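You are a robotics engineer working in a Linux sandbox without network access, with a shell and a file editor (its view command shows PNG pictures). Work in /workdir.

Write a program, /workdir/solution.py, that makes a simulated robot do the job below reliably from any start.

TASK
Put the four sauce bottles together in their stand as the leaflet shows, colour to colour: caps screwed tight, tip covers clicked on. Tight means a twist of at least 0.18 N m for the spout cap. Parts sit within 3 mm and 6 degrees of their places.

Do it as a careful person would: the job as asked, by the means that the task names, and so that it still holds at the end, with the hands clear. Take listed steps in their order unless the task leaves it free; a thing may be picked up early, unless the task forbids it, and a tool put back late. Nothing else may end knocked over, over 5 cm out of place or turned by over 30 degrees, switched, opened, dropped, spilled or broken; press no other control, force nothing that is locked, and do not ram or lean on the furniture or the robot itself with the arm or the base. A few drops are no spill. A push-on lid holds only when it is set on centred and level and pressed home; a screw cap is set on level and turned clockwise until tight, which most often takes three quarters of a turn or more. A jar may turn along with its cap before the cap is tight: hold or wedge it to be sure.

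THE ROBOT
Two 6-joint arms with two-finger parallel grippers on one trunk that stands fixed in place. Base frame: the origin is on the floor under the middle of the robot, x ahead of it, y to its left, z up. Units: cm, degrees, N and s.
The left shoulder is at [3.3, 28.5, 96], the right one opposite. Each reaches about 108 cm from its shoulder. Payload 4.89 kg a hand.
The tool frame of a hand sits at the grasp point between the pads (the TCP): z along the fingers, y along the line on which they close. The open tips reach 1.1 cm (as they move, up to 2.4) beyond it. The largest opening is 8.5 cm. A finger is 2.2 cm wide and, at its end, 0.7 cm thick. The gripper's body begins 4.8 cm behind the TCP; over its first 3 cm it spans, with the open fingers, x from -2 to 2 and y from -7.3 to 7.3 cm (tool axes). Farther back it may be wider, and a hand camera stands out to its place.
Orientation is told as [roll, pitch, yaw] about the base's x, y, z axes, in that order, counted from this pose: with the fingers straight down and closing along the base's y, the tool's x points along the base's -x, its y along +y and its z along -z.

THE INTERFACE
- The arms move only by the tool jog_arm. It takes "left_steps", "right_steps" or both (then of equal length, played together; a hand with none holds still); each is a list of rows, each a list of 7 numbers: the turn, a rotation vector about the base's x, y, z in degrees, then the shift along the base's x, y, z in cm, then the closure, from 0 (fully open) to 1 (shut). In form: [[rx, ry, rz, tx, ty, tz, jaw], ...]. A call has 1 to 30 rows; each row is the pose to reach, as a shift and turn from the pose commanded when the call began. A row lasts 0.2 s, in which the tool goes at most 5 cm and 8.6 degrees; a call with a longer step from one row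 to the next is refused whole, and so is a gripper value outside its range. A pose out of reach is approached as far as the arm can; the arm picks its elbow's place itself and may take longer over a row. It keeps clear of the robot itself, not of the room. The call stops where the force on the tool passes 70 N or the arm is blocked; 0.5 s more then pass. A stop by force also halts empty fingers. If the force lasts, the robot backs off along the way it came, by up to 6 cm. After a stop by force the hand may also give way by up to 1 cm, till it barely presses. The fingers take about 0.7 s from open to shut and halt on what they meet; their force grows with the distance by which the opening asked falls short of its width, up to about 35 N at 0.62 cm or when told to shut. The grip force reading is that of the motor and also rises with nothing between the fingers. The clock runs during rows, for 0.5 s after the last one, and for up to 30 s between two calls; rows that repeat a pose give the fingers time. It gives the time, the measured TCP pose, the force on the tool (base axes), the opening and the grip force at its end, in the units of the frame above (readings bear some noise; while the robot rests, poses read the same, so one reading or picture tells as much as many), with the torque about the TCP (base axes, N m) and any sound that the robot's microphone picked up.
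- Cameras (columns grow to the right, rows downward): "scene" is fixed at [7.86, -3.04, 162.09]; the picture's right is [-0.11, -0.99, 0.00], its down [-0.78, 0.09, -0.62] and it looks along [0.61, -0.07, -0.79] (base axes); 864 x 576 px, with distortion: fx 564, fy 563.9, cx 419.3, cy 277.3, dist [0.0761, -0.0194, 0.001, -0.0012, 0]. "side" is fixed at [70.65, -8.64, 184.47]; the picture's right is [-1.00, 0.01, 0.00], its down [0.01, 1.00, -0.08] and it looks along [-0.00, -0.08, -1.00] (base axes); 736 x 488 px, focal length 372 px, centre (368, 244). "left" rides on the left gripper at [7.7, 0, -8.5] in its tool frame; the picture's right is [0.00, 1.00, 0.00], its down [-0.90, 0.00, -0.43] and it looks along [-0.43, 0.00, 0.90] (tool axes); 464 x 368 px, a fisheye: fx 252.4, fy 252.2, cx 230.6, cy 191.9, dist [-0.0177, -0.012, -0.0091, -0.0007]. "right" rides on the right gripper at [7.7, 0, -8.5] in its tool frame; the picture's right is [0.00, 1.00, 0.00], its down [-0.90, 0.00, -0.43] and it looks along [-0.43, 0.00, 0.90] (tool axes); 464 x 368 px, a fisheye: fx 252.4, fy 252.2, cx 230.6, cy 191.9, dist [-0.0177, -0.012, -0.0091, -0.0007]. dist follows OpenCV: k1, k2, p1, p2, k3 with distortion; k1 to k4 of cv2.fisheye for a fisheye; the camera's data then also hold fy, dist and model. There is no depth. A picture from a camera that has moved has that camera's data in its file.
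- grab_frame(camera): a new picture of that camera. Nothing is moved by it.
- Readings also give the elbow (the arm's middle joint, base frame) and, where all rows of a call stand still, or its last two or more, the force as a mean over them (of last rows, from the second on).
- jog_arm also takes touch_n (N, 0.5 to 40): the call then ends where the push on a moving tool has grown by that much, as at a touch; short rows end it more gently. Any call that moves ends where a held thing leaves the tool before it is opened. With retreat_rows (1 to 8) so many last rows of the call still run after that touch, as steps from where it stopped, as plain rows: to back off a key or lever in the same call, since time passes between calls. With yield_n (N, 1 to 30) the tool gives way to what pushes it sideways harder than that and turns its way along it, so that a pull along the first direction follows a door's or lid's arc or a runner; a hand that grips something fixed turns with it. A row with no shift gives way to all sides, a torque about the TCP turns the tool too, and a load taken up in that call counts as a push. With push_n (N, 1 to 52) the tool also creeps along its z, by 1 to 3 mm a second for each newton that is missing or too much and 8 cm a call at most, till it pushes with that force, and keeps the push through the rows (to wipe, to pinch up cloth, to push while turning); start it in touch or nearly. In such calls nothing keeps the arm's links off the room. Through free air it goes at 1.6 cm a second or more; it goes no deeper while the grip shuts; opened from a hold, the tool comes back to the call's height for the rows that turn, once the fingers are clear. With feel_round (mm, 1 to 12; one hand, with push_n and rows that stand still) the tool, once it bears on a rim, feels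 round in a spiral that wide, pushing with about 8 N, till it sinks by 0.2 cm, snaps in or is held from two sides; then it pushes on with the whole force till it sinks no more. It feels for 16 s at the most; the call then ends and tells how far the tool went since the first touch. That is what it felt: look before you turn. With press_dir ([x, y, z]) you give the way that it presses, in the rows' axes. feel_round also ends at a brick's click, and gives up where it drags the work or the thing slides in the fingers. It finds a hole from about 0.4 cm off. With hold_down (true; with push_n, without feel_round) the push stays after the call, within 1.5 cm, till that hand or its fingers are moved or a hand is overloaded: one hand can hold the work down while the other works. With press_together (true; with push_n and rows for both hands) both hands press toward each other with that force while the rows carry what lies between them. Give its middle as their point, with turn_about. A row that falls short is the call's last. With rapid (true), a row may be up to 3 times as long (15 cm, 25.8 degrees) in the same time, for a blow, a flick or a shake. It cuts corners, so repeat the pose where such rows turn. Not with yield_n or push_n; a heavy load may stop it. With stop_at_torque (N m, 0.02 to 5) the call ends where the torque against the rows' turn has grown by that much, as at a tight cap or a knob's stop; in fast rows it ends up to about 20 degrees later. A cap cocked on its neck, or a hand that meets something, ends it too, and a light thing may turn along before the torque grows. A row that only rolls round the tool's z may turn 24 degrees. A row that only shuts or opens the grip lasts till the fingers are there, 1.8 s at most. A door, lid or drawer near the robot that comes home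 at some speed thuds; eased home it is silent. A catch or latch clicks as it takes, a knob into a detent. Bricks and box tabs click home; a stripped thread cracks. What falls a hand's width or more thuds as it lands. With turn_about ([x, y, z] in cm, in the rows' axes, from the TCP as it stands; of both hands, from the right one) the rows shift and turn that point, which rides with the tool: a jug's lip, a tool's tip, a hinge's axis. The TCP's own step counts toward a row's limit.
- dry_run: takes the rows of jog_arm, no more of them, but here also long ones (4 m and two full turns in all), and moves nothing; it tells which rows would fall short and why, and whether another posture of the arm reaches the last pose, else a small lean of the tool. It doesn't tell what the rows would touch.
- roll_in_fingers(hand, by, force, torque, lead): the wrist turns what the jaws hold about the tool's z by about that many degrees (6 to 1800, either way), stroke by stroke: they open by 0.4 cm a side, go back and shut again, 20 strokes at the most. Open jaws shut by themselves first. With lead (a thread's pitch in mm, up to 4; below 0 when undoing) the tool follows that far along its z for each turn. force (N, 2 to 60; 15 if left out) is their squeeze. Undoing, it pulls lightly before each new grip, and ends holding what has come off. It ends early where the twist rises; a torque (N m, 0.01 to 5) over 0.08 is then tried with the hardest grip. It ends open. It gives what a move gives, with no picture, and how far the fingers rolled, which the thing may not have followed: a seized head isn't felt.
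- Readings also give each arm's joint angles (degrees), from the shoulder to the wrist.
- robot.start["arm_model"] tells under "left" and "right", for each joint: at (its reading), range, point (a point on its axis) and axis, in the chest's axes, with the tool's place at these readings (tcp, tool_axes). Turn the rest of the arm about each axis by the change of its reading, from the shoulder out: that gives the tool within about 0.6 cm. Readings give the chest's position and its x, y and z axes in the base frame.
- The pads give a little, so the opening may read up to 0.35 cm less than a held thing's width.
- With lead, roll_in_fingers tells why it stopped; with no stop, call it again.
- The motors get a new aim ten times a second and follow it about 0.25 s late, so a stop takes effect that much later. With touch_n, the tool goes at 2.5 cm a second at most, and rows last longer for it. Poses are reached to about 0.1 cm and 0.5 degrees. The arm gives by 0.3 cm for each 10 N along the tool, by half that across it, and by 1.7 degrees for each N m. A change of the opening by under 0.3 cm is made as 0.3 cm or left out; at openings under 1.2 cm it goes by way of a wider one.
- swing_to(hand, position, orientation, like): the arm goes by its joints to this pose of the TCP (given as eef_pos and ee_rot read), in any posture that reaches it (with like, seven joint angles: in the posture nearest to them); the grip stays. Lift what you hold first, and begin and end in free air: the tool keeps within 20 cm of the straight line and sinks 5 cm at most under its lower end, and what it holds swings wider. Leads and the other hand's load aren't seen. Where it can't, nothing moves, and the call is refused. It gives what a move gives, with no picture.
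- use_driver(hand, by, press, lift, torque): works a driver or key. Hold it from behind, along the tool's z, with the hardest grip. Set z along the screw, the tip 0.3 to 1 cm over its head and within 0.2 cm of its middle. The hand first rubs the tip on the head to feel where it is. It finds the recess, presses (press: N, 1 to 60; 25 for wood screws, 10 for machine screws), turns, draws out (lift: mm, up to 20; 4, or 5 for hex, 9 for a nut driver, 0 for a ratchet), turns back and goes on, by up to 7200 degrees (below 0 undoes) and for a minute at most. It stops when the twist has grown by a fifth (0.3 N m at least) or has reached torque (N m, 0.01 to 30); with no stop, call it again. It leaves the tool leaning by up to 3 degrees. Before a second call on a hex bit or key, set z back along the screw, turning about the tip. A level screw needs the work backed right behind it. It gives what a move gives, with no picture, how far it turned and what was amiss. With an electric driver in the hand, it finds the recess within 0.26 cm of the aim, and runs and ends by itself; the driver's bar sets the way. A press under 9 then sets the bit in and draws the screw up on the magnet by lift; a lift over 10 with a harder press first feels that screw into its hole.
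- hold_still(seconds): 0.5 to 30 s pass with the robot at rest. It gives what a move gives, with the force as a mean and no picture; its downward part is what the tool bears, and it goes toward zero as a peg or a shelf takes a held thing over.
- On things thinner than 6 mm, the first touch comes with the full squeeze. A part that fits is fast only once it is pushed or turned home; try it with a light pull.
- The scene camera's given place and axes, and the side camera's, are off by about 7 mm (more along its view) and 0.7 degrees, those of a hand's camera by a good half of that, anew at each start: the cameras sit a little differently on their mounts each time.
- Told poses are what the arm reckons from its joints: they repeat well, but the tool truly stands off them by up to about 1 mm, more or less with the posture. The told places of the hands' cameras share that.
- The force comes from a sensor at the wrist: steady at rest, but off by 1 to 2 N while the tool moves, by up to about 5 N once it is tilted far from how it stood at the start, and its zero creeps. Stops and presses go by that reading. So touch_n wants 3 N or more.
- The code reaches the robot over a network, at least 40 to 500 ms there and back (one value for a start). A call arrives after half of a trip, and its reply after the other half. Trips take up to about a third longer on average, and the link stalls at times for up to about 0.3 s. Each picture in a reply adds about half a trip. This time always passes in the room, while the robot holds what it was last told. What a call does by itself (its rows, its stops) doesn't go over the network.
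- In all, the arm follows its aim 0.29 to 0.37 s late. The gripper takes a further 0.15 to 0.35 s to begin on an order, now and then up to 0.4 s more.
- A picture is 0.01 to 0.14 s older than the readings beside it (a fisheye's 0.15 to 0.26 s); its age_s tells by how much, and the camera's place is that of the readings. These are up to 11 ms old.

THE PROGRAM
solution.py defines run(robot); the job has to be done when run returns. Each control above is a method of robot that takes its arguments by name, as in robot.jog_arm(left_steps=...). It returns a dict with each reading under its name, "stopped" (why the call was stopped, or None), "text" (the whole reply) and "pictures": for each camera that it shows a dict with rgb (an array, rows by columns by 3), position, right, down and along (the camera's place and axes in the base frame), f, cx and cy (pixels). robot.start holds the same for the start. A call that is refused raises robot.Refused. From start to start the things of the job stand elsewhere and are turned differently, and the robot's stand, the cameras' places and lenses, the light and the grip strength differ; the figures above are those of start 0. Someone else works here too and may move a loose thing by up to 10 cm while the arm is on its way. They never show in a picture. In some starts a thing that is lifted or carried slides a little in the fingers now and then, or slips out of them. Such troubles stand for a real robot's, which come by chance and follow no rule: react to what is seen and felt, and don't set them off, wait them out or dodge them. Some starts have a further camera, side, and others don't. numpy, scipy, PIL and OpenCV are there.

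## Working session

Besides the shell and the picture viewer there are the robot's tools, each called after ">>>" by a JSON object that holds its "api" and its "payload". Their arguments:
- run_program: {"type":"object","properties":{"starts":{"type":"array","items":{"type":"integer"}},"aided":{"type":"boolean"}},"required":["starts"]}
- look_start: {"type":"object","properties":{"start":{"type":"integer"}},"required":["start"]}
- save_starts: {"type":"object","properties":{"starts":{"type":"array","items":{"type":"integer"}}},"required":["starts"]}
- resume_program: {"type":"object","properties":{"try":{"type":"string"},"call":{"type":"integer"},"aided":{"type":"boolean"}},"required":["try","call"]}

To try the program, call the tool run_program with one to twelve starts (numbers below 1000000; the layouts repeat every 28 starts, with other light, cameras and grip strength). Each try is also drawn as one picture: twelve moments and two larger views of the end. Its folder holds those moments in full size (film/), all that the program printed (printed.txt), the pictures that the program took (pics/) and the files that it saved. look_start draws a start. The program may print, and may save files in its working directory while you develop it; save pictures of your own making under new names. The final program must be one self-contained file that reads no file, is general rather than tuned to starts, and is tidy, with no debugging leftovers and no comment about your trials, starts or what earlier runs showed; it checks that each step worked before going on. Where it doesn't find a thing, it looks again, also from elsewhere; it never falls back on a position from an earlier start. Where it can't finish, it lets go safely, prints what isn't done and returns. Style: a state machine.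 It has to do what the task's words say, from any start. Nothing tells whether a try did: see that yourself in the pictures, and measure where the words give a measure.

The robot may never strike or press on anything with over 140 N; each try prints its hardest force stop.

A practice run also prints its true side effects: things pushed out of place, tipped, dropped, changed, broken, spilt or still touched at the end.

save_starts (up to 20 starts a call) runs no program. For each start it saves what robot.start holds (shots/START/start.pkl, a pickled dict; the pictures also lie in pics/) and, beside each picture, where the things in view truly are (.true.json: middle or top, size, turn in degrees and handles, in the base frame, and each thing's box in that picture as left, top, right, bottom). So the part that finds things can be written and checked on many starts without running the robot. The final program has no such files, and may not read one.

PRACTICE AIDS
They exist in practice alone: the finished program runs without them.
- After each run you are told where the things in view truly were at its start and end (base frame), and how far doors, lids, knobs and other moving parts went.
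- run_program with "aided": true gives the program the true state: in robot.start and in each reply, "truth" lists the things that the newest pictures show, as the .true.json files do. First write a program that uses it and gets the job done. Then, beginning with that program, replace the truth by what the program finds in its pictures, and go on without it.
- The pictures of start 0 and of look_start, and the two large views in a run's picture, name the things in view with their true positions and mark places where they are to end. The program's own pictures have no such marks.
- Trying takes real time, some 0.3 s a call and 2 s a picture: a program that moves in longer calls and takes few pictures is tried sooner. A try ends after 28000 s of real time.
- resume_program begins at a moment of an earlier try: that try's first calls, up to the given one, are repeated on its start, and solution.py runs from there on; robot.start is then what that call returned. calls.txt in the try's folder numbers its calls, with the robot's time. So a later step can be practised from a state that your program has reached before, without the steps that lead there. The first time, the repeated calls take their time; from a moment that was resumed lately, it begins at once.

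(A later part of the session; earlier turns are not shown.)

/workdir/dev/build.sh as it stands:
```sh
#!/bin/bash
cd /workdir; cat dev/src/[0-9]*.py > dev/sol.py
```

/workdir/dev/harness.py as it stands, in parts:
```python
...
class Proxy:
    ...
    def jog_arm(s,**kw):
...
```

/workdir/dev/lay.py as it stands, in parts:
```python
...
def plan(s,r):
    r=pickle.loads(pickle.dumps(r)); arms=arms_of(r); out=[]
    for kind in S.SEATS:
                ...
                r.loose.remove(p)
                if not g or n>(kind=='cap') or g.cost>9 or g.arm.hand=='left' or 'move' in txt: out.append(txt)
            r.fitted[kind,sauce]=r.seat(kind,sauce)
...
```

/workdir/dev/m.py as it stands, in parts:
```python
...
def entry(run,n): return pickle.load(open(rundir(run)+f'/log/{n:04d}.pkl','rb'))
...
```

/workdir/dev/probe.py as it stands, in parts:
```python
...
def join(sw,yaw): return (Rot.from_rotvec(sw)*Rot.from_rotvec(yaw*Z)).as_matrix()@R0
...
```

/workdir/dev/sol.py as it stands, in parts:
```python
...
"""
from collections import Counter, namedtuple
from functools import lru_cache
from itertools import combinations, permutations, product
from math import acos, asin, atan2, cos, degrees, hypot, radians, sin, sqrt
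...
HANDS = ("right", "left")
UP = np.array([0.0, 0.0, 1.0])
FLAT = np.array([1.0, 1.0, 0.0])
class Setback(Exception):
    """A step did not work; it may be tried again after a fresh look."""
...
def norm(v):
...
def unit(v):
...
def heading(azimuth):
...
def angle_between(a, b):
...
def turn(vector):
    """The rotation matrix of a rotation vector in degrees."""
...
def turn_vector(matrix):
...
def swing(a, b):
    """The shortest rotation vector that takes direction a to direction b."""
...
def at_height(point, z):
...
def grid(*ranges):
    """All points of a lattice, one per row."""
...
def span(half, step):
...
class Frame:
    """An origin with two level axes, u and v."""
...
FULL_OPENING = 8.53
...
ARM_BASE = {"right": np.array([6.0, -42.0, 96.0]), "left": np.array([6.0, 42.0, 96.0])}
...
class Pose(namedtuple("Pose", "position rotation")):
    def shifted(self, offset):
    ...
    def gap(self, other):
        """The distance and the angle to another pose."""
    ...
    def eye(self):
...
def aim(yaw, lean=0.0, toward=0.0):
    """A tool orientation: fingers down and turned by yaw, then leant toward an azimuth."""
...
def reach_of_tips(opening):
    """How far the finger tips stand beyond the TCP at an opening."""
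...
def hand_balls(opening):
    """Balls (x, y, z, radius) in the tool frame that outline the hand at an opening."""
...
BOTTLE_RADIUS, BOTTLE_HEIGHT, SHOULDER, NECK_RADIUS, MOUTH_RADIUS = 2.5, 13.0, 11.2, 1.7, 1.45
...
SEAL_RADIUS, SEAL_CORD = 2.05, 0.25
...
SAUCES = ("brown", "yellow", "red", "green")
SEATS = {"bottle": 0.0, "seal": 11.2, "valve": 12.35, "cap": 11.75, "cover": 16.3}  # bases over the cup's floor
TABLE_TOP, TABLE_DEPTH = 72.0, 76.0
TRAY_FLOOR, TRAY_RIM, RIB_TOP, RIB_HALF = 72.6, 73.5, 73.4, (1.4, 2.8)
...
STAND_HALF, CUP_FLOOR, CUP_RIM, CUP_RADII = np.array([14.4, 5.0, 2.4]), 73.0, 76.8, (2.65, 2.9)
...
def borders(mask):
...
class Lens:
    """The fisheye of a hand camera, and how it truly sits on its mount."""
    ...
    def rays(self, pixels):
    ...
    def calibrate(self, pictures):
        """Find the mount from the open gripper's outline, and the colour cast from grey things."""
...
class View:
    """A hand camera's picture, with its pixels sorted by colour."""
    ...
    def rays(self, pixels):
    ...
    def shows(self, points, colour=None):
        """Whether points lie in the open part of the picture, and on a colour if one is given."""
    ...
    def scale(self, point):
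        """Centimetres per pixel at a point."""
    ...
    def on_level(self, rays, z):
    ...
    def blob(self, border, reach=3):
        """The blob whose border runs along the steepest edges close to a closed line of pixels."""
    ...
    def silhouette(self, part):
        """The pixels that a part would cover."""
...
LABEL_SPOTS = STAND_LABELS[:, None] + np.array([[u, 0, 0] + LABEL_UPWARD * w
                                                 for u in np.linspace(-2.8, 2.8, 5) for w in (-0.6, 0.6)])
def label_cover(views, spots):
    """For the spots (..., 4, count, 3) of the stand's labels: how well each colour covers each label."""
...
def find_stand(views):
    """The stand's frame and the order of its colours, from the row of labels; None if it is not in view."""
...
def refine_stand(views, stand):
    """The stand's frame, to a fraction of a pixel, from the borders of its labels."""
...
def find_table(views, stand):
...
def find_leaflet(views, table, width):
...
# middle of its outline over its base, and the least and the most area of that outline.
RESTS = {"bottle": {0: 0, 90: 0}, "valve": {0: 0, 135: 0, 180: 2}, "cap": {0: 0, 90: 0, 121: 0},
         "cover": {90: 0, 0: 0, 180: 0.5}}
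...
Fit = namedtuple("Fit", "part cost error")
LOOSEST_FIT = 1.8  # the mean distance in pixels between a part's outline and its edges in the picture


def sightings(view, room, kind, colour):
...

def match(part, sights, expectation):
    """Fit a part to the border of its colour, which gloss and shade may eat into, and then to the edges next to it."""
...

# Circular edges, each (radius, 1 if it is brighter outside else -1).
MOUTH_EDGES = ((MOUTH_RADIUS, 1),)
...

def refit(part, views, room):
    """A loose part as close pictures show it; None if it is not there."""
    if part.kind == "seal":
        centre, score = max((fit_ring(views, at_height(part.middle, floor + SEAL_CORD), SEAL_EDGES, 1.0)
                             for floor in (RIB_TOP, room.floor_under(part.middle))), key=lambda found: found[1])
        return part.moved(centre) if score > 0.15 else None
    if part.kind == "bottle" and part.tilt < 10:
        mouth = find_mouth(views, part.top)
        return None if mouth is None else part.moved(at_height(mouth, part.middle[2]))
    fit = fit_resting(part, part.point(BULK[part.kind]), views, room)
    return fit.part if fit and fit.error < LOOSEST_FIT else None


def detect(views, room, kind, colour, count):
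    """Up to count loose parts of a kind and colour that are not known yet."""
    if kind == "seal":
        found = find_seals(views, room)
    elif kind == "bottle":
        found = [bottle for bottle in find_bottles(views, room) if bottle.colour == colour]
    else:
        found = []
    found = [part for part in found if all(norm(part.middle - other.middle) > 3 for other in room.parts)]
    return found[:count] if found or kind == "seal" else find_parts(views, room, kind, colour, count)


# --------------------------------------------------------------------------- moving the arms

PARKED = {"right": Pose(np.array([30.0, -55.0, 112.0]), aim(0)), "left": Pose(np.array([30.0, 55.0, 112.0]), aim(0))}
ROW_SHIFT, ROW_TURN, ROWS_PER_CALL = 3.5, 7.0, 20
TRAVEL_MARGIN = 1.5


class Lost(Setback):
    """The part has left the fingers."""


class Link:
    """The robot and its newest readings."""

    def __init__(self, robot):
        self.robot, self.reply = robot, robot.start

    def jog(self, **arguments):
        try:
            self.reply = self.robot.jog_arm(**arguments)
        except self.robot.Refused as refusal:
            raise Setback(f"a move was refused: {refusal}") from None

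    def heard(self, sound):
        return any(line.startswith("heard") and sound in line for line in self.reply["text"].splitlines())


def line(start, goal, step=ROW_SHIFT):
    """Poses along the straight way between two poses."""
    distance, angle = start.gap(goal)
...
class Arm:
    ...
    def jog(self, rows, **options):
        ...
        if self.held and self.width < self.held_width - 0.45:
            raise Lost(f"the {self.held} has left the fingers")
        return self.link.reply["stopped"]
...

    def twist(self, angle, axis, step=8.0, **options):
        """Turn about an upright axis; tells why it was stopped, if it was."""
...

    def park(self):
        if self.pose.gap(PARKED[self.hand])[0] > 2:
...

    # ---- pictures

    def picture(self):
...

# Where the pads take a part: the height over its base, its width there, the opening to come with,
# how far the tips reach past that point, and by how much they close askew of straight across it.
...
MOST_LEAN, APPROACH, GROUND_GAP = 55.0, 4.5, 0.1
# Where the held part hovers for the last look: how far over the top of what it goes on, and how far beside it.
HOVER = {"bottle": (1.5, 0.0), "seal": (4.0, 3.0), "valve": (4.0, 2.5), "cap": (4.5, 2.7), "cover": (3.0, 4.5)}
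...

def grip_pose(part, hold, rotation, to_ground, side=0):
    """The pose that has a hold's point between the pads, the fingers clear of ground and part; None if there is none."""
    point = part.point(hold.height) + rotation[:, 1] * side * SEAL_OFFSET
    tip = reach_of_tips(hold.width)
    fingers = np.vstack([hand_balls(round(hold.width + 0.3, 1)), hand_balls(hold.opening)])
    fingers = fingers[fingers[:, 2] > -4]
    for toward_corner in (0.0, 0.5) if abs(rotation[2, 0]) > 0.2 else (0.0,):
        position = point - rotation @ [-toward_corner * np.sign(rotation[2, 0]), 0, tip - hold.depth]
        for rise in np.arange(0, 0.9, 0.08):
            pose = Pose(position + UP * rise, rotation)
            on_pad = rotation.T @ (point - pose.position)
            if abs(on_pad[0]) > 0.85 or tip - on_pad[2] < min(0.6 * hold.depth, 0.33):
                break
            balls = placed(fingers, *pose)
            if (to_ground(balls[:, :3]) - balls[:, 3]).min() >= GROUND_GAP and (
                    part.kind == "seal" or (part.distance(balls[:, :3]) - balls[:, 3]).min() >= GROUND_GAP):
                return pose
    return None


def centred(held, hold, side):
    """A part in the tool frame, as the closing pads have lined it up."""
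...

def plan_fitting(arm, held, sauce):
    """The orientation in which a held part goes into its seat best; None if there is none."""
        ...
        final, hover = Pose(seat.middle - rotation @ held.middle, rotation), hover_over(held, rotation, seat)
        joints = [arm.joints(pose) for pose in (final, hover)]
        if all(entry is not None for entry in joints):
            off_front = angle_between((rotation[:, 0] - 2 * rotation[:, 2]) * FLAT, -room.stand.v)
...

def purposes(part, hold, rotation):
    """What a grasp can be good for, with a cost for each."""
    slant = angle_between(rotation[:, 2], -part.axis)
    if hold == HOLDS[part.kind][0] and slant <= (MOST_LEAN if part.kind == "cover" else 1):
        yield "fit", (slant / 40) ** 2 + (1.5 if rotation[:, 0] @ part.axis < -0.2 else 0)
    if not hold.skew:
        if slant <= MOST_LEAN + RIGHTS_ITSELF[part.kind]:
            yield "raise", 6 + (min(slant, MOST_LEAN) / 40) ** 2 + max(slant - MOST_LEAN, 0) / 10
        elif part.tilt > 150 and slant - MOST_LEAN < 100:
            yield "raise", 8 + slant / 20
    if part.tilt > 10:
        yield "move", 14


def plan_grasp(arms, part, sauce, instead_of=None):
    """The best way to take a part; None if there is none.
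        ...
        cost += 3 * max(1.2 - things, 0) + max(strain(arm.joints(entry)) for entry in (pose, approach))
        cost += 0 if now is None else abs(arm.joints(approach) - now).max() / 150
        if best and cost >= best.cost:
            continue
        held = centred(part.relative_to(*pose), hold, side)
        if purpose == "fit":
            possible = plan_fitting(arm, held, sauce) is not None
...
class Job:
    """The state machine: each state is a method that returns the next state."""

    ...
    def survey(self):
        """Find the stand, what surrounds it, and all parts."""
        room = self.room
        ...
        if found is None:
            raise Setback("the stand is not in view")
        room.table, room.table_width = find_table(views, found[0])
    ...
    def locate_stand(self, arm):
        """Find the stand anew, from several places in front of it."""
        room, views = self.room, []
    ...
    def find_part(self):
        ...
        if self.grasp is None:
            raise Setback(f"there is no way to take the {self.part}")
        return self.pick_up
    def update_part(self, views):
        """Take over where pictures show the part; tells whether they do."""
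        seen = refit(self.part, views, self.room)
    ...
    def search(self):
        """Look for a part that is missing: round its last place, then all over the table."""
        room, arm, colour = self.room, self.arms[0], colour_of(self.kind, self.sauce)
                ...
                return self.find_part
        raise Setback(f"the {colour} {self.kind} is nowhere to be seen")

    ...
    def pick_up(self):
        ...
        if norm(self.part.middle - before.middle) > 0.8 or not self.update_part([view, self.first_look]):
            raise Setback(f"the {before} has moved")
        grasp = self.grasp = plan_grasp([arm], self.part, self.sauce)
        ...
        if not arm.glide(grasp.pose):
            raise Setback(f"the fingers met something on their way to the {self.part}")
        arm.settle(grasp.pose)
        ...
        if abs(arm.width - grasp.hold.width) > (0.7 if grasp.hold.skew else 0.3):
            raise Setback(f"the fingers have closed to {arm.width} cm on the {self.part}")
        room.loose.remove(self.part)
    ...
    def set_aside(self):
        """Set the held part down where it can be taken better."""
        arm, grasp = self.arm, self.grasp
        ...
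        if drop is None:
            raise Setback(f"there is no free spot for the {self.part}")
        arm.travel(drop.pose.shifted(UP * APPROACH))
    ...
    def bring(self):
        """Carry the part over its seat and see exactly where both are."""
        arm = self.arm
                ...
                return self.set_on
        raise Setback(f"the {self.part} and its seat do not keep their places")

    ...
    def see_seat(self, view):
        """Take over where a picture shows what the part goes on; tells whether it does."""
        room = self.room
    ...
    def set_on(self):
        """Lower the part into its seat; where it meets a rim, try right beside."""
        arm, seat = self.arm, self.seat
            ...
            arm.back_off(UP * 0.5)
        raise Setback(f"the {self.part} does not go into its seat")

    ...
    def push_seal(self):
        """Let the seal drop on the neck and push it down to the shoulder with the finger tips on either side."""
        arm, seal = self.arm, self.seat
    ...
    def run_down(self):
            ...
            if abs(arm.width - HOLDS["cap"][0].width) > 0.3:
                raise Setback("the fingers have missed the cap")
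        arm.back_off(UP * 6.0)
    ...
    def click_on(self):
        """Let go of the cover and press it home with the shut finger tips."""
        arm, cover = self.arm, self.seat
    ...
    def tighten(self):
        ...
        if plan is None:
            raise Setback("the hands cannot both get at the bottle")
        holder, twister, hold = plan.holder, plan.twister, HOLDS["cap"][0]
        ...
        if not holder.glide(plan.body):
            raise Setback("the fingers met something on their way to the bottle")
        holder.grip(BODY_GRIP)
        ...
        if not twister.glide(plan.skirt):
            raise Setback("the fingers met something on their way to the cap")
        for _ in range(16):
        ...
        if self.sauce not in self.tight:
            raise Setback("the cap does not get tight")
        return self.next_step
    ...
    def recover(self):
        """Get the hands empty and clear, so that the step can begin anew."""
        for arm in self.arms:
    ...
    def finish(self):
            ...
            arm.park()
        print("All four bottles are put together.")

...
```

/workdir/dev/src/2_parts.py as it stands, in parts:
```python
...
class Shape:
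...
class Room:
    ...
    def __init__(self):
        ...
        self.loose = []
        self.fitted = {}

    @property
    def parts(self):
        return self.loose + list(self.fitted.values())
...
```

```bash
cd /workdir/dev; python - <<'E'
from sub import *
# ---------------- base / room
sub('1_','from collections import Counter, namedtuple\n','from collections import Counter, namedtuple\nfrom contextlib import suppress\n')
sub('2_','''        self.fitted = {}

''','''        self.fitted = {}
        self.failed_grasps = []

''')
# ---------------- fits
sub('5_','"valve": {0: 0, 135: 0, 180: 2}','"valve": {0: 0, 135: 4, 180: 5}')
sub('5_','''LOOSEST_FIT = 1.8  # the mean distance in pixels between a part's outline and its edges in the picture
''','''LOOSEST_FIT = 1.8  # the mean distance in pixels between a part's outline and its edges in the picture
UNLIKELY = 6.0  # the cost of taking it that a part leans on a rim, or has slid in the fingers
''')
between('5_','def match(','# Circular edges','''def snap(part, views, expectation):
    """Fit a part to the edges next to its outline; None if the outline is not in view."""
    fit = None
    for reach in (4, 3):
        edges = [(view, view.blob(border, reach).border) for view in views for border in borders(view.silhouette(part))]
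        edges = [(view, rays[::len(rays) // 80 + 1]) for view, rays in edges if len(rays) > 8]
        if edges:
            fit = adjust(part, edges, expectation)
            part = fit.part
    return fit


def match(part, sights, expectation):
    """Fit a part to the border of its colour, which gloss and shade may eat into, and then to the edges next to it."""
    rough = adjust(part, sights, expectation, inner_weight=0.4)
    fine = part.kind != "bottle" and snap(rough.part, [view for view, _ in sights], expectation) or rough
    return Fit(fine.part, fine.cost + rough.cost, max(fine.error, rough.error))


def close_to(part, shift, tilt, axes=np.eye(3), cost=0.0):
    """The expectation that a part keeps its pose, give or take shifts and tilts along some axes."""
    return lambda candidate: np.r_[(candidate.middle - part.middle) @ axes / shift,
                                   (candidate.axis - part.axis) @ axes / np.radians(tilt), sqrt(2 * cost)]


def coverage(part, views):
    """The share of a part's silhouette that shows its colour."""
    inside = [view.colours[part.colour][(view.silhouette(part) > 0) & view.open] for view in views]
    return sum(pixels.sum() for pixels in inside) / max(sum(map(len, inside)), 1)


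def fit_resting(part, spot, views, room):
    """The pose of a part that rests on the table or a tray about a spot; None if no picture shows it."""
    views = sorted((view for view in views if view.shows(spot) and not room.hides(view.origin, spot, [part])),
                   key=lambda view: view.scale(spot))
    sights = outlines(part, spot, views[:3])
    if not sights:
        return None
    floor, fits = room.floor_under(spot), []
    centres = (spot, sights[0][0].on_level(sights[0][1].mean(0), floor + LYING_HEIGHT[part.kind]))
    for tilt, rarity in RESTS[part.kind].items():
        def at_rest(candidate, tilt=radians(tilt), rarity=rarity):
            axis = sin(tilt) * unit(candidate.axis * FLAT) + cos(tilt) * UP
            return np.r_[(candidate.lowest - floor) / 0.05, (candidate.axis - axis) / 0.02, sqrt(2 * rarity)]

        guesses = []
        for centre, azimuth in product(centres, range(0, 360, 20) if tilt % 180 else (0,)):
            axis = sin(radians(tilt)) * heading(azimuth) + cos(radians(tilt)) * UP
            guess = part.moved(centre + axis * (part.shape.height / 2 - BULK[part.kind]), axis).resting_on(floor)
            guesses.append((sum(np.abs(guess.miss(view.origin, rays)).mean() for view, rays in sights), guess))
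        fits.append(match(min(guesses, key=lambda entry: entry[0])[1], sights, at_rest))
        if tilt == 90:
            fits.append(match(fits[-1].part.moved(fits[-1].part.middle, -fits[-1].part.axis), sights, at_rest))
    fits = sorted((fit._replace(part=fit.part.resting_on(floor)) for fit in fits), key=lambda fit: fit.cost)
    if part.kind != "bottle" and room.to_steps(fits[0].part.middle) < part.shape.size:
        fits += [match(fit.part, sights, close_to(fit.part, (1.0, 1.0, 0.3), 15.0, cost=UNLIKELY)) for fit in fits[:2]]
    return min(fits, key=lambda fit: fit.cost)


def fit_expected(part, views, *expectations):
    """The pose of a part that meets one of some expectations best; None if no picture shows it about there."""
    sights = outlines(part, part.point(BULK[part.kind]), views)
    if not sights:
        return None
    fit = min((match(part, sights, expectation) for expectation in expectations), key=lambda fit: fit.cost)
    return fit.part if fit.error < LOOSEST_FIT else None


''')
between('5_','def refit(','def detect(','''def refit(part, views, room):
    """A loose part as close pictures show it; None if it is not there."""
    if part.kind == "seal":
        centre, score = max((fit_ring(views, at_height(part.middle, floor + SEAL_CORD), SEAL_EDGES, 1.0)
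                             for floor in (RIB_TOP, room.floor_under(part.middle))), key=lambda found: found[1])
        return part.moved(centre) if score > 0.15 else None
    if part.kind == "bottle" and part.tilt < 10:
        mouth = find_mouth(views, part.top)
        return None if mouth is None else part.moved(at_height(mouth, part.middle[2]))
    if part.lowest > CUP_RIM:
        return fit_expected(part, views, close_to(part, 0.5, 12.0))
    fit = fit_resting(part, part.point(BULK[part.kind]), views, room)
    if fit and fit.error < LOOSEST_FIT:
        return fit.part
    fit = snap(part, views, close_to(part, (0.2, 0.2, 0.05), (6.0, 6.0, 1.0)))
    return fit.part if fit and fit.error < LOOSEST_FIT and coverage(fit.part, views) > 0.5 else None


def refit_held(part, view, tool_axes):
    """A part between the pads, along which it may have slid and about whose line it may have turned."""
    if part.kind == "seal":
        centre, score = fit_ring([view], part.middle, SEAL_EDGES, 0.6)
        return part.moved(centre) if score > 0.1 else None
    return fit_expected(part, [view], close_to(part, (0.12, 0.04, 0.12), (2.0, 0.7, 2.0), tool_axes),
                        close_to(part, (0.3, 0.04, 0.7), (15.0, 0.7, 15.0), tool_axes, UNLIKELY))


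def locate_fitted(part, view):
    """A point on the axis of a fitted part; None if it is not about where it is expected."""
    if part.kind == "bottle":
        return find_mouth([view], part.top)
    if part.kind == "seal":
        centre, score = fit_ring([view], part.middle, SEAL_EDGES, 0.4)
        return centre if score > 0.15 else None
    if part.kind == "valve":
        return find_flange([view], part)
    if part.kind == "cap":
        seen = fit_expected(part, [view], close_to(part, (0.5, 0.5, 0.04), 0.5))
        return seen and seen.middle
    return part.middle if coverage(part, [view]) > 0.4 else None


''')
# ---------------- arm
sub('6_','''class Lost(Setback):
    """The part has left the fingers."""


''','')
between('6_','class Link:','def line(','''class Link:
    """The robot, its newest readings, and the sounds that it has heard."""

    def __init__(self, robot):
        self.robot, self.reply, self.sounds = robot, robot.start, []

    def jog(self, **arguments):
        try:
            self.reply = self.robot.jog_arm(**arguments)
        except self.robot.Refused as refusal:
            raise Setback(f"a move was refused: {refusal}") from None
        self.sounds += [line for line in self.reply["text"].splitlines() if line.startswith("heard")]

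    def heard(self, sound):
        return any(sound in line for line in self.sounds)


''')
sub('6_','raise Lost(f"the {self.held} has left the fingers")','raise Setback(f"the {self.held} has slipped")')
between('6_','    def twist(','    def park(','''    def twist(self, angle, axis, step=None, **options):
        """Turn about an upright axis; tells why it was stopped, if it was."""
        step = step or (ROW_ROLL if self.pose.lean < 1.8 else ROW_TURN)
        for part in np.diff(np.linspace(0, angle, int(abs(angle) / step / 27) + 2)):
            count = int(abs(part) / step) + 1
            pivot = [float(value) for value in (axis - self.pose.position) * FLAT]
            stop = self.jog([(UP * part * min(n / count, 1), np.zeros(3)) for n in range(1, count + 3)],
                            turn_about=pivot, **options)
            if stop:
                return stop
        return None

    def feel_down(self, depth, step=0.12, force=4):
        """Go down by up to a depth; tells whether the hand or its load has touched something."""
        return bool(self.shift(-UP * depth, step, touch_n=force))

    def withdraw(self):
        """Move up and back, out of the place where the fingers have worked."""
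        self.back_off(APPROACH * unit(UP - self.pose.rotation[:, 2]))

''')
sub('6_','ROW_SHIFT, ROW_TURN, ROWS_PER_CALL = 3.5, 7.0, 20\nTRAVEL_MARGIN = 1.5','ROW_SHIFT, ROW_TURN, ROW_ROLL, ROWS_PER_CALL = 3.5, 7.0, 18.0, 20\nTRAVEL_MARGIN, APPROACH = 1.5, 4.5')
sub('6_','''    # ---- pictures
''','''    def still_holds(self):
        """Shut the fingers again; tells whether they find something between them."""
        self.held_width = 0.0
        self.grip(0.0)
        self.held_width = self.width
        return self.width > 0.2

    # ---- pictures
''')
# ---------------- plan
between('7_','# Where the pads take a part','# Where the held part hovers','''# Where the pads take a part: the height over its base, its width there, the opening to come with, how far
# the tips reach past that point, by how much they close askew of straight across it, and whether the hold
# is firm enough to turn the part over. The first hold of each kind is the one to fit it with. Holds that
# stop short of the point are for a part that lies against a rim: the fingers feel their way further down.
Hold = namedtuple("Hold", "height width opening depth skew firm", defaults=[0, False])
HOLDS = {
    "bottle": (Hold(12.4, 3.4, 5.5, 0.7, firm=True), Hold(9.3, 5.0, 6.6, 1.2, firm=True)),
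    "seal": (Hold(0.25, 0.75, 1.6, 0.25, firm=True),),
    "valve": (Hold(1.55, 1.2, 3.0, 0.42, firm=True), Hold(0.72, 3.5, 4.8, 0.5, firm=True)),
    "cap": (Hold(1.5, 4.5, 5.7, 0.9, firm=True), Hold(1.1, 4.8, 6.2, 0.9, 26), Hold(4.1, 2.2, 3.6, 0.6),
            Hold(4.1, 2.2, 3.8, 0.6, 40)),
    "cover": (Hold(0.95, 1.32, 2.7, 0.58, firm=True), Hold(0.9, 1.8, 3.0, 0.5, 90), Hold(0.9, 1.9, 3.2, 0.5, 25),
              Hold(0.9, 2.1, 3.3, 0.5, 55), Hold(0.9, 1.8, 2.8, -0.3, 90), Hold(0.9, 1.3, 2.4, -0.3)),
}
SEAL_OFFSET = 1.88
RIGHTS_ITSELF = {"bottle": 0, "seal": 0, "valve": 50, "cap": 25, "cover": 0}  # from this tilt, when let go
MOST_LEAN, GROUND_GAP = 55.0, 0.1
''')
between('7_','def grip_pose(','def centred(','''def grip_pose(part, hold, rotation, to_ground, side=0):
    """The pose that has a hold's point between the pads, the fingers clear of ground and part; None if there is none."""
    point = part.point(hold.height) + rotation[:, 1] * side * SEAL_OFFSET
    tip = reach_of_tips(hold.width)
    fingers = np.vstack([hand_balls(round(hold.width + 0.3, 1)), hand_balls(hold.opening)])
    fingers = fingers[fingers[:, 2] > -4]
    aside, rise = grid(span(0.8 if part.tilt > 10 else 0, 0.4), np.arange(0, 0.9, 0.08)).T[..., None]
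    positions = point - rotation[:, 2] * (tip - hold.depth) + aside * rotation[:, 0] + rise * UP
    off_middle, _, along = ((point - positions) @ rotation).T
    usable = (np.abs(off_middle) <= 0.85) & (tip - along >= min(0.6 * hold.depth, 0.33, hold.depth - 0.1))
    positions = positions[usable][np.argsort((np.abs(off_middle) + 2 * rise[:, 0])[usable])]
    points = positions[:, None] + fingers[:, :3] @ rotation.T
    free = to_ground(points) if part.kind == "seal" else np.minimum(to_ground(points), part.distance(points))
    positions = positions[(free - fingers[:, 3]).min(1) >= GROUND_GAP]
    return Pose(positions[0], rotation) if len(positions) else None


''')
sub('7_','''def plan_fitting(arm''','''def over_cover(rotation, cover):
    """The pose in which the shut finger tips, pointing straight down, touch a fitted cover."""
    return Pose(cover.top + UP * reach_of_tips(0.0), turn(swing(rotation[:, 2], -UP)) @ rotation)


def plan_fitting(arm''')
sub('7_','''        joints = [arm.joints(pose) for pose in (final, hover)]
''','''        poses = [final, hover] + ([over_cover(rotation, seat).shifted(UP * 3)] if held.kind == "cover" else [])
        joints = [arm.joints(pose) for pose in poses]
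''')
between('7_','def purposes(','def plan_grasp(','''def purposes(part, hold, rotation):
    """What a grasp can be good for, with a cost for each."""
    slant = angle_between(rotation[:, 2], -part.axis)
    if hold == HOLDS[part.kind][0] and slant <= (MOST_LEAN if part.kind == "cover" else 1):
        yield "fit", (slant / 40) ** 2 + (1.5 if rotation[:, 0] @ part.axis < -0.2 else 0)
    if hold.firm and slant <= MOST_LEAN + RIGHTS_ITSELF[part.kind]:
        yield "raise", 6 + (min(slant, MOST_LEAN) / 40) ** 2 + max(slant - MOST_LEAN, 0) / 12
    elif hold.firm and part.tilt > 150 and slant < MOST_LEAN + 100:
        yield "raise", 6 + slant / 20
    if part.tilt > 10 or not hold.firm:
        yield "move", 20


''')
sub('7_','''        cost += 0 if now is None else abs(arm.joints(approach) - now).max() / 150
''','''        cost += 0 if now is None else abs(arm.joints(approach) - now).max() / 150
        cost += 2 * abs((part.point(hold.height) - pose.position) @ rotation[:, 0])
        cost += sum(4 for failed in room.failed_grasps
                    if failed.hold == hold and np.less(failed.pose.gap(pose), (2.0, 25)).all())
''')
E
cat > src/8_job.py <<'E'


# ------------------------------------------------------------------------------------ the job

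# For the look over the table: x, y, yaw and lean of each hand, high over everything.
SURVEY = {"left": ((44, 24, 45, 0), (58, 28, 10, 0), (62, 6, 0, 0)),
          "right": ((52, -10, 45, 0), (70, -16, 45, 0), (76, -36, 10, 0), (86, -22, -10, 20))}
SURVEY_HEIGHT = 107.0
CLOSE_LOOK = ((1, 0, 8), (-0.5, 0, 14), (-2, 0, 20))
WIDE_LOOK = ((0, 0, 18), (0, 0, 24), (0, 0, 12))
GOES_ON = {"seal": "bottle", "valve": "bottle", "cap": "valve", "cover": "cap"}
# Over the part's final place: where it meets the rim if it is off centre, and below what it has gone in.
ENTRY = {"bottle": (3.8, 0.6), "seal": (2.0, 2.3), "valve": (0.65, 0.35), "cap": (1.45, 1.1), "cover": (0.95, 0.55)}
NUDGES = [np.zeros(3)] + [radius * heading(angle + 100 * radius) for radius, step in ((0.17, 90), (0.33, 60))
                          for angle in range(0, 360, step)]
THREAD_TURN, THREAD_DROP, TIGHT_TORQUE = 1180.0, 0.6, 0.28
MOST_SETBACKS, MOST_LOOKS = 8, 16


class Job:
    """The state machine: each state is a method that returns the next state."""

    def __init__(self, robot):
        self.link, self.room = Link(robot), Room()
        self.arms = right, left = [Arm(self.link, hand, self.room) for hand in HANDS]
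        right.other, left.other = left, right
        self.tight, self.abandoned = set(), set()
        self.setbacks, self.looks = Counter(), Counter()
        self.kind = self.sauce = self.part = self.grasp = self.first_look = self.teamwork = None

    def run(self):
        state = self.survey
        while state:
            try:
                state = state()
            except Setback as setback:
                print(f"Setback in {state.__name__}: {setback}.")
                self.setbacks[self.step] += 1
                state = self.recover if self.setbacks[self.step] < MOST_SETBACKS else self.give_up

    @property
    def step(self):
        return self.kind, self.sauce

    @property
    def arm(self):
        return self.grasp.arm

    @property
    def seat(self):
        return self.room.seat(*self.step)

    def steps_left(self):
        """What is still to be done, in the leaflet's order."""
        done = set(self.room.fitted) | {("twist", sauce) for sauce in self.tight}
        steps = product(("bottle", "seal", "valve", "cap", "twist", "cover"), self.room.order or SAUCES)
        return [step for step in steps if step not in done]

    def next_step(self):
        """Choose what to do next; a step that keeps failing lets the others of its kind go first."""
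        steps = [(kind, sauce) for kind, sauce in self.steps_left() if sauce not in self.abandoned]
        if not steps:
            return self.finish
        self.kind, self.sauce = min(steps, key=lambda step: (step[0] != steps[0][0], self.setbacks[step] // 2))
        self.part = self.grasp = None
        return self.hold_bottle if self.kind == "twist" else self.find_part

    # ---- looking

    def look_over_table(self):
        views = []
        for arm in self.arms[::-1]:
            arm.other.park()
            pictures = []
            for x, y, yaw, lean in SURVEY[arm.hand]:
                arm.travel(Pose(np.array([x, y, SURVEY_HEIGHT]), aim(yaw, lean, yaw)), FULL_OPENING)
                pictures.append(arm.picture())
            if arm.lens is None:
                arm.lens = Lens(pictures[0])
                arm.lens.calibrate(pictures)
            views += [View(picture, arm.lens, FULL_OPENING) for picture in pictures]
        return views

    def survey(self):
        """Find the stand, what surrounds it, and all parts."""
        room = self.room
        for arm in self.arms:
            if arm.pose.position[2] < SURVEY_HEIGHT:
                arm.back_off(np.array([-3, 0, SURVEY_HEIGHT + 3 - arm.pose.position[2]]))
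        views = self.look_over_table()
        found = find_stand(views)
        if found is None:
            raise Setback("the stand is not in view")
        room.table, room.table_width = find_table(views, found[0])
        room.leaflet = find_leaflet(views, room.table, room.table_width)
        room.trays = find_trays(views, room)
        room.stand, room.order = found
        for kind in SEATS:
            for colour, count in Counter(colour_of(kind, sauce) for sauce in SAUCES).items():
                room.loose += detect(views, room, kind, colour, count)
        room.ribs = [Frame(at_height(part.middle, TABLE_TOP), room.table.yaw)
                     for part in room.loose if part.kind == "seal"]
        return self.next_step

    def locate_stand(self, arm):
        """Find the stand anew, from several places in front of it."""
        room, views = self.room, []
        for along in (0, 9, -9):
            point = room.stand.point([along, 0, 7])
            views.append(arm.look_at(point, ((0, 0, 22), (0, 0, 28)), room.parts, -room.stand.v))
            found = find_stand(views)
            if found:
                room.move_stand(found[0])
                return
        raise Setback("the stand is not in view")

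    def find_part(self):
        """Choose a part for this step and have a close look at it; each further look comes from another side."""
        room, colour = self.room, colour_of(*self.step)
        self.looks[self.step] += 1
        if self.looks[self.step] > MOST_LOOKS:
            return self.give_up
        parts = [part for part in room.loose if (part.kind, part.colour) == (self.kind, colour)]
        if not parts:
            return self.search
        plans = [(plan_grasp(self.arms, part, self.sauce), part) for part in parts]
        grasp, self.part = min(plans, key=lambda plan: plan[0].cost if plan[0] else np.inf)
        arm = grasp.arm if grasp else min(self.arms, key=lambda arm: norm(self.part.middle - ARM_BASE[arm.hand]))
        arm.other.park()
        point = self.part.top if self.kind == "bottle" and self.part.tilt < 10 else self.part.middle
        side = heading(137 * self.looks[self.step]) if self.looks[self.step] > 3 else None
        self.first_look = arm.look_at(point, CLOSE_LOOK, [self.part], side)
        if not self.update_part([self.first_look]):
            return self.search
        self.plan(self.arms)
        return self.pick_up

    def update_part(self, views):
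        """Take over where pictures show the part; tells whether they do."""
        seen = refit(self.part, views, self.room)
        self.room.loose.remove(self.part)
        if seen:
            self.part = seen
            self.room.loose.append(seen)
        return seen is not None

    def search(self):
        """Look for a part that is missing: round its last place, then all over the table."""
        room, colour = self.room, colour_of(*self.step)

        def look(place, side=None):
            arm = min(self.arms, key=lambda arm: norm(place - ARM_BASE[arm.hand]) + 15 * (arm.hand == "left"))
            with suppress(Setback):
                arm.other.park()
                return [arm.look_at(place, WIDE_LOOK, side=side)]
            return []

        def lookouts():
            if self.part:
                place = at_height(self.part.middle, TABLE_TOP + (SHOULDER if self.kind == "bottle" else 0))
                yield look(place, -room.stand.v) + look(place, room.stand.u)
            yield self.look_over_table()
            for u, v in product((-12, 12), (-9, 9)):
                yield look(room.stand.point([u, v, 0]))

        for views in lookouts():
            found = views and detect(views, room, self.kind, colour, 1)
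            if found:
                room.loose += found
                return self.find_part
        raise Setback(f"the {colour} {self.kind} is nowhere to be seen")

    # ---- taking and bringing

    def plan(self, arms):
        self.grasp = plan_grasp(arms, self.part, self.sauce)
        if self.grasp is None:
            raise Setback(f"there is no way to take the {self.part}")
        return self.grasp

    def pick_up(self):
        """Go to the part, see that it is still there, and take it."""
        arm = self.arm
        arm.other.park()
        arm.travel(self.grasp.approach, self.grasp.hold.opening)
        view, before = arm.look(), self.part
        if not self.update_part([view]):
            return self.search
        if norm(self.part.middle - before.middle) > 0.8 or not self.update_part([view, self.first_look]):
            raise Setback(f"the {before} has moved")
        grasp = self.plan([arm])
        if np.greater(arm.pose.gap(grasp.approach), (1.0, 6)).any():
            arm.travel(grasp.approach, grasp.hold.opening)
        if arm.opening != grasp.hold.opening:
            arm.grip(grasp.hold.opening)
        arm.settle(grasp.approach)
        if not arm.glide(grasp.pose):
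            raise Setback(f"the fingers met something on their way to the {self.part}")
        if grasp.hold.depth < 0:
            arm.feel_down(0.7, step=0.06)
        else:
            arm.settle(grasp.pose)
        arm.grip(0.0)
        if abs(arm.width - grasp.hold.width) > (0.3 if grasp.hold.firm else 0.8):
            raise Setback(f"the fingers have closed to {arm.width} cm on the {self.part}")
        self.room.loose.remove(self.part)
        arm.held, arm.held_width = grasp.held, arm.width
        arm.withdraw()
        return self.bring if grasp.purpose == "fit" else self.set_aside

    def set_aside(self):
        """Set the held part down where it can be taken better."""
        arm, hold, moving = self.arm, self.grasp.hold, self.grasp.purpose == "move"
        rotation = drop_rotation(arm.pose.rotation, arm.held, "move" if moving else "raise")
        drop = (moving and plan_drop(arm, arm.held, hold, rotation, self.part, self.sauce, True)
                or plan_drop(arm, arm.held, hold, rotation, self.part, self.sauce, False))
        if drop is None:
            raise Setback(f"there is no free spot for the {self.part}")
        arm.travel(drop.pose.shifted(UP * APPROACH))
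        if not arm.feel_down(APPROACH - 1.2, step=0.5):
            arm.feel_down(2.2, step=0.15)
        self.part = drop.part
        self.room.loose.append(drop.part)
        arm.release(hold.opening)
        arm.withdraw()
        return self.find_part

    def bring(self):
        """Carry the part over its seat and see exactly where both are."""
        arm = self.arm
        for _ in range(4):
            rotation = plan_fitting(arm, arm.held, self.sauce)
            if rotation is None:
                return self.set_aside
            arm.travel(hover_over(arm.held, rotation, self.seat))
            view, held, seat = arm.look(), arm.held, self.seat
            if not self.see_seat(view):
                self.locate_stand(arm)
                continue
            load = refit_held(arm.load, view, arm.pose.rotation)
            if load is None:
                raise Setback(f"the {held} is not seen between the fingers")
            arm.held = load.relative_to(*arm.pose)
            if (norm(arm.held.middle - held.middle) < 0.5 and angle_between(arm.held.axis, held.axis) < 8
                    and norm(self.seat.middle - seat.middle) < 0.8):
                return self.set_on
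        raise Setback(f"the {self.part} and its seat do not keep their places")

    def see_seat(self, view):
        """Take over where a picture shows what the part goes on; tells whether it does."""
        room = self.room
        if self.kind != "cover":
            stand = refine_stand([view], room.stand)
            cover = label_cover([view], stand.point(LABEL_SPOTS))[range(4), [SAUCES.index(name) for name in room.order]]
            if np.sort(cover)[2] < 0.45:
                return False
            if self.kind == "bottle" or norm(stand.origin - room.stand.origin) > 0.5:
                room.move_stand(stand)
        if self.kind == "bottle":
            return True
        point = locate_fitted(room.fitted[GOES_ON[self.kind], self.sauce], view)
        if point is not None:
            room.move_stack(self.sauce, point)
        return point is not None

    # ---- fitting

    def set_on(self):
        """Lower the part into its seat; where it meets a rim, try right beside."""
        arm, seat = self.arm, self.seat
        rim, inside = ENTRY[self.kind]
        rotation = upright(arm.pose.rotation, arm.held)
        home = Pose(seat.middle - rotation @ arm.held.middle, rotation)
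        self.link.sounds.clear()
        arm.settle(Pose(at_height(home.position, arm.pose.position[2]), rotation))
        for nudge in NUDGES:
            arm.settle(home.shifted(nudge + UP * (rim + 0.45)))
            arm.feel_down(rim + 0.8, step=0.2 if self.kind == "bottle" else 0.12)
            if arm.load.middle[2] - seat.middle[2] < inside:
                if self.kind != "seal":
                    self.room.move_stack(self.sauce, arm.load.middle)
                self.room.fitted[self.step] = self.seat
                if self.kind == "bottle":
                    self.room.move_stack(self.sauce, arm.load.middle)
                return {"seal": self.push_seal, "cap": self.run_down, "cover": self.click_on}.get(self.kind, self.let_go)
            arm.back_off(UP * 0.5)
        raise Setback(f"the {self.part} does not go into its seat")

    def let_go(self):
        self.arm.release(self.grasp.hold.opening)
        self.arm.withdraw()
        return self.check_fit

    def push_seal(self):
        """Let the seal drop on the neck and push it down to the shoulder with the finger tips on either side."""
        arm, seal = self.arm, self.seat
        arm.release(self.grasp.hold.opening)
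        arm.back_off(UP * 2.0)
        arm.opening = 2 * NECK_RADIUS + 0.3
        home = Pose(seal.top + UP * reach_of_tips(arm.opening), turn(swing(arm.pose.rotation[:, 2], -UP)) @ arm.pose.rotation)
        for yaw in (0, 60, -60):
            pose = home.turned(UP * yaw, seal.middle)
            if arm.joints(pose) is None:
                continue
            arm.settle(pose.shifted(UP * 2.6))
            for force in (18, 30, 40):
                arm.feel_down(arm.pose.position[2] - home.position[2] + 0.04 * force, step=0.2, force=force)
                excess = arm.pose.position[2] - home.position[2]
                if excess < 0.1:
                    break
            arm.back_off(UP * 6.0)
            if excess < 0.2:
                return self.check_fit
        raise Setback("the seal does not go down to the shoulder")

    def run_down(self):
        """Screw the cap down to its stop, stroke by stroke, pushing lightly so that the thread takes."""
        arm, hold, cap = self.arm, self.grasp.hold, self.seat
        regrip = cap.point(hold.height + 0.3) + UP * (reach_of_tips(hold.width) - hold.depth)
        arm.held, turned, sunk = None, 0.0, 0.0
        for stroke in range(12):
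            angle, height = min(arm.room_to_turn(cap.middle, -1), max(THREAD_TURN - turned, 150)), arm.pose.position[2]
            arm.twist(-angle, cap.middle, push_n=12 if stroke < 6 else 20)
            turned, sunk = turned + angle, sunk + height - arm.pose.position[2]
            arm.grip(hold.opening - 0.3)
            if turned > THREAD_TURN - 30 and sunk > THREAD_DROP:
                arm.back_off(UP * 6.0)
                return self.check_fit
            arm.shift(UP * 0.7)
            arm.twist(min(arm.room_to_turn(cap.middle, 1), max(THREAD_TURN - turned, 150)), cap.middle)
            arm.settle(Pose(regrip, turn(swing(arm.pose.rotation[:, 2], -UP)) @ arm.pose.rotation))
            arm.grip(0.0)
            if abs(arm.width - hold.width) > 0.3:
                break
        raise Setback("the cap does not go down its thread")

    def click_on(self):
        """Let go of the cover and press it home with the shut finger tips."""
        arm = self.arm
        arm.feel_down(0.4, step=0.1, force=7)
        arm.release(self.grasp.hold.opening)
        arm.withdraw()
        home = over_cover(arm.pose.rotation, self.seat)
        arm.travel(home.shifted(UP * 3.0), 0.0)
        arm.settle(home.shifted(UP * 1.0))
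        touched = arm.feel_down(1.5)
        for force in (26, 38, 52) if touched else ():
            if not self.link.heard("snap"):
                arm.jog([(np.zeros(3), np.zeros(3))] * 10, push_n=force)
        excess = arm.pose.position[2] - home.position[2]
        arm.back_off(UP * 5.0)
        if not touched or not self.link.heard("snap") and abs(excess) > 0.25:
            raise Setback("the cover has not clicked on")
        return self.check_fit

    def check_fit(self):
        """See that the part sits in its place, from further sides if need be."""
        arm, room = self.arm, self.room
        part = room.fitted[self.step]
        arm.grip(6.0)
        for side in (None, -room.stand.v, room.stand.u):
            view = arm.look() if side is None else arm.look_at(part.top, CLOSE_LOOK, room.stack(self.sauce), side)
            point = locate_fitted(part, view)
            if point is not None and norm((point - part.middle) * FLAT) < 0.5:
                return self.next_step
        raise Setback(f"the {part} is not seen in its place")

    # ---- tightening

    def hold_bottle(self):
        """Bring both hands to a bottle, see that it is where it was, and take it by its body."""
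        for _ in range(3):
            plan = self.teamwork = plan_tightening(self.arms, self.sauce)
            if plan is None:
                raise Setback("the hands cannot both get at the bottle")
            plan.twister.park()
            plan.holder.travel(plan.before, BODY_OPENING)
            plan.twister.travel(plan.above, HOLDS["cap"][0].opening)
            cap = self.room.fitted["cap", self.sauce]
            point = locate_fitted(cap, plan.twister.look())
            if point is not None and norm((point - cap.middle) * FLAT) < 0.45:
                if not plan.holder.glide(plan.body):
                    raise Setback("the fingers met something on their way to the bottle")
                plan.holder.grip(BODY_GRIP)
                return self.tighten
            if point is None:
                plan.twister.park()
                self.locate_stand(plan.holder)
            else:
                self.room.move_stack(self.sauce, point)
        raise Setback(f"the {self.sauce} cap is not seen in its place")

    def tighten(self):
        """Twist the cap of the held bottle until it is tight."""
        plan, axis = self.teamwork, self.room.seat("cap", self.sauce).middle
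        twister = plan.twister
        if not twister.glide(plan.skirt):
            raise Setback("the fingers met something on their way to the cap")
        for _ in range(20):
            tight = self.twist_cap(twister, axis)
            twister.grip(HOLDS["cap"][0].opening)
            if tight:
                self.tight.add(self.sauce)
                twister.back_off(UP * 6.0)
                plan.holder.grip(BODY_OPENING)
                plan.holder.back_off(plan.before.position - plan.body.position)
                return self.next_step
            twister.twist(turn_vector(plan.skirt.rotation @ twister.pose.rotation.T)[2], axis)
            twister.settle(plan.skirt)
        raise Setback("the cap does not get tight")

    def twist_cap(self, arm, axis):
        """One stroke on a cap, in small steps wherever it may be at its stop; tells whether it has become tight."""
        start, idle, small_steps = arm.pose, arm.torque_about(axis), 4
        arm.grip(0.0)
        if abs(arm.width - HOLDS["cap"][0].width) > 0.3:
            raise Setback("the fingers have missed the cap")
        for _ in range(40):
            left = STROKE - start.gap(arm.pose)[1]
            if small_steps and left > -12:
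                arm.twist(-2.0, axis)
                small_steps -= 1
            elif left > 4 and arm.twist(-left, axis, step=3.0, stop_at_torque=0.09):
                small_steps = 6
            else:
                break
            torque = arm.torque_about(axis) - idle
            if torque >= TIGHT_TORQUE:
                return True
            small_steps = max(small_steps, 3 * (torque > 0.09))
        return False

    # ---- setbacks and endings

    def recover(self):
        """Get the hands empty and clear, so that the step can begin anew."""
        room = self.room
        if self.grasp:
            room.failed_grasps.append(self.grasp)
        unseated = room.fitted.pop(self.step, None)
        for arm in self.arms:
            if arm.held and arm.still_holds():
                arm.back_off(UP * 3.0)
                return self.set_aside
        lost = next((arm.load for arm in self.arms if arm.held), None)
        self.clear_hands()
        if unseated and not lost:
            room.loose.append(unseated)
        if lost:
            self.part = lost
            return self.search
        return self.next_step if room.stand else self.survey

    def clear_hands(self):
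        for arm in sorted(self.arms, key=lambda arm: -arm.pose.position[2]):
            arm.held = None
            if arm.pose.position[2] < 100:
                arm.grip(min(arm.width + 1.2, FULL_OPENING))
                arm.withdraw()

    def give_up(self):
        """Leave this bottle unfinished: put down what is held, and go on with the others."""
        self.abandoned.add(self.sauce)
        for arm in self.arms:
            with suppress(Setback):
                if arm.held and arm.still_holds():
                    self.set_aside()
            with suppress(Setback):
                if arm.held:
                    arm.feel_down(arm.load.lowest - TABLE_TOP + 1, step=1.0)
        with suppress(Setback):
            self.clear_hands()
        return self.next_step if self.room.stand else self.finish

    def finish(self):
        for arm in self.arms:
            with suppress(Setback):
                arm.park()
        names = {"twist": "tightening of the cap"}
        left = [f"{names.get(kind, kind)} ({sauce})" for kind, sauce in self.steps_left()]
        print("Not done: " + ", ".join(left) + "." if left else "All four bottles are put together.")


def run(robot):
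    Job(robot).run()
E
./build.sh; python -c "import sol"; grep -A3 -m8 "push_seal.*touch_n" ../runs/029*/trace.txt | grep touch_n | cut -c1-170
```

```text
120 push_seal r 18 [ 0.    0.    0.   -0.   -0.   -3.38  0.57] {'touch_n': 18} -> [58.98, 1.14, 86.92] [-0.2, -0.4, 45.3] F [0.0, 0.7, 13.9] T [-0.1, 0.1, 0.01] w 3.71   
140 push_seal r 18 [ 0.    0.    0.   -0.   -0.   -3.27  0.57] {'touch_n': 18} -> [64.04, -3.85, 86.92] [-0.3, -0.2, 44.7] F [-0.4, -0.5, 13.3] T [-0.08, 0.05, 0.02] w 3.
161 push_seal r 18 [ 0.    0.    0.   -0.   -0.   -3.33  0.57] {'touch_n': 18} -> [69.11, -8.81, 86.75] [-0.1, 0.3, 45.3] F [-0.2, 0.0, 7.0] T [-0.07, 0.0, 0.02] w 3.68  
181 push_seal r 18 [ 0.    0.    0.   -0.   -0.   -3.34  0.57] {'touch_n': 18} -> [74.11, -13.94, 86.75] [-0.1, -0.4, 44.9] F [-0.3, 0.3, 8.9] T [-0.14, -0.03, 0.01] w 3.
```

```bash
cd /workdir/dev; python - <<'E'
from sub import *
sub('8_','''                if self.kind != "seal":
                    self.room.move_stack(self.sauce, arm.load.middle)
                self.room.fitted[self.step] = self.seat
                if self.kind == "bottle":
                    self.room.move_stack(self.sauce, arm.load.middle)
''','''                self.room.fitted[self.step] = seat
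                if self.kind != "seal":
                    self.room.move_stack(self.sauce, arm.load.middle)
''')
s=open('lay.py').read()
s=s.replace("r=pickle.loads(pickle.dumps(r)); arms","r=pickle.loads(pickle.dumps(r)); r.failed_grasps=[]; arms")
s=s.replace("if not g or n>(kind=='cap') or g.cost>9 or g.arm.hand=='left' or 'move' in txt:","if not g or n>1+(kind=='cap') or 's)' in txt or any('move%d'%k in txt for k in range(1,7)) or '-v' in sys.argv:")
open('lay.py','w').write(s)
E
./build.sh; (OMP_NUM_THREADS=1 timeout 560 python lay.py -s $(seq 28 41) > ../tmp/l1.txt 2>&1 &  OMP_NUM_THREADS=1 timeout 560 python lay.py -s $(seq 42 55) > ../tmp/l2.txt 2>&1; wait); cat ../tmp/l1.txt ../tmp/l2.txt | cut -c1-330 | sed 's/truth [0-9]* missing \[\] trays 2//'
```

```text
28  []
     ycover 104/90: rmove2(45,c28) rfit0(53,c5)
29  ['spout cap [88.6, 14.4, 73.7] tilt 121: d=1.6 tilt 90']
     ycover 87/90: rmove4(0,c29) rfit0(53,c5) | rcover 77/90: rmove1(8,c23) rfit0(53,c5)
30  []
     
31  ['drip valve [77.3, -40.4, 73.3] tilt 17: d=0.4 tilt 0', 'neck seal [43.7, 1.8, 73.6] tilt 0: d=0.9 tilt 0']
     ycap 106/90: rmove2(37,c30) rraise0(38,c9) rfit0(0,c1) | rcover 99/90: rmove1(23,c24) rfit0(53,c5)
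32  []
     
33  []
     gcover 73/90: rmove1(0,c23) rfit0(53,c5)
34  ['spout cap [99.4, -54.8, 74.2] tilt 90: d=0.8 tilt 121']
     
35  []
     
36  []
     
37  []
     ycover 103/90: rmove1(45,c26) rfit0(38,c5)
38  []
     ycover 71/90: rmove2(0,c26) rfit0(53,c5) | rcover 86/90: rmove4(0,c29) rfit0(53,c5)
39  ['spout cap [80.8, -38.2, 74.1] tilt 102: d=0.2 tilt 92']
     bcover 88/90: rmove1(23,c24) rfit0(53,c5)
40  []
     
41  []
     bcover 83/90: rmove4(0,c29) rfit0(53,c5) | gcover 103/90: rmove2(45,c28) rfit0(53,c5)
42  ['drip valve [86.0, 6.1, 73.0] tilt 0: d=0.5 tilt 180', 'drip valve [83.3, -39.4, 73.3] tilt 17: d=0.5 tilt 1']
     bvalve 93/180: rraise1(30,c17) rraise1(23,c13) rfit0(0,c1) | bcover 98/90: rmove3(23,c28) rfit0(53,c5)
43  []
     gcover 105/90: rmove1(45,c26) rfit0(53,c5)
44  []
     gvalve 101/1:NONE
45  []
     
46  []
     gvalve 104/0:NONE | gcover 97/90: rmove1(23,c24) rfit0(53,c5)
47  []
     
48  []
     gvalve 98/1:NONE
49  []
     
50  ['neck seal [38.0, 16.0, 73.6] tilt 0: d=0.7 tilt 0']
     gvalve 99/0:NONE
51  []
     rvalve 100/1:NONE | bcap 88/121: rmove2(30,c27) rraise0(57,c16) rfit0(0,c1)
52  []
     
53  []
     gvalve 102/1:NONE
54  ['drip valve [73.8, -12.3, 73.0] tilt 0: d=1.4 tilt 0']
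     
55  []
     
```

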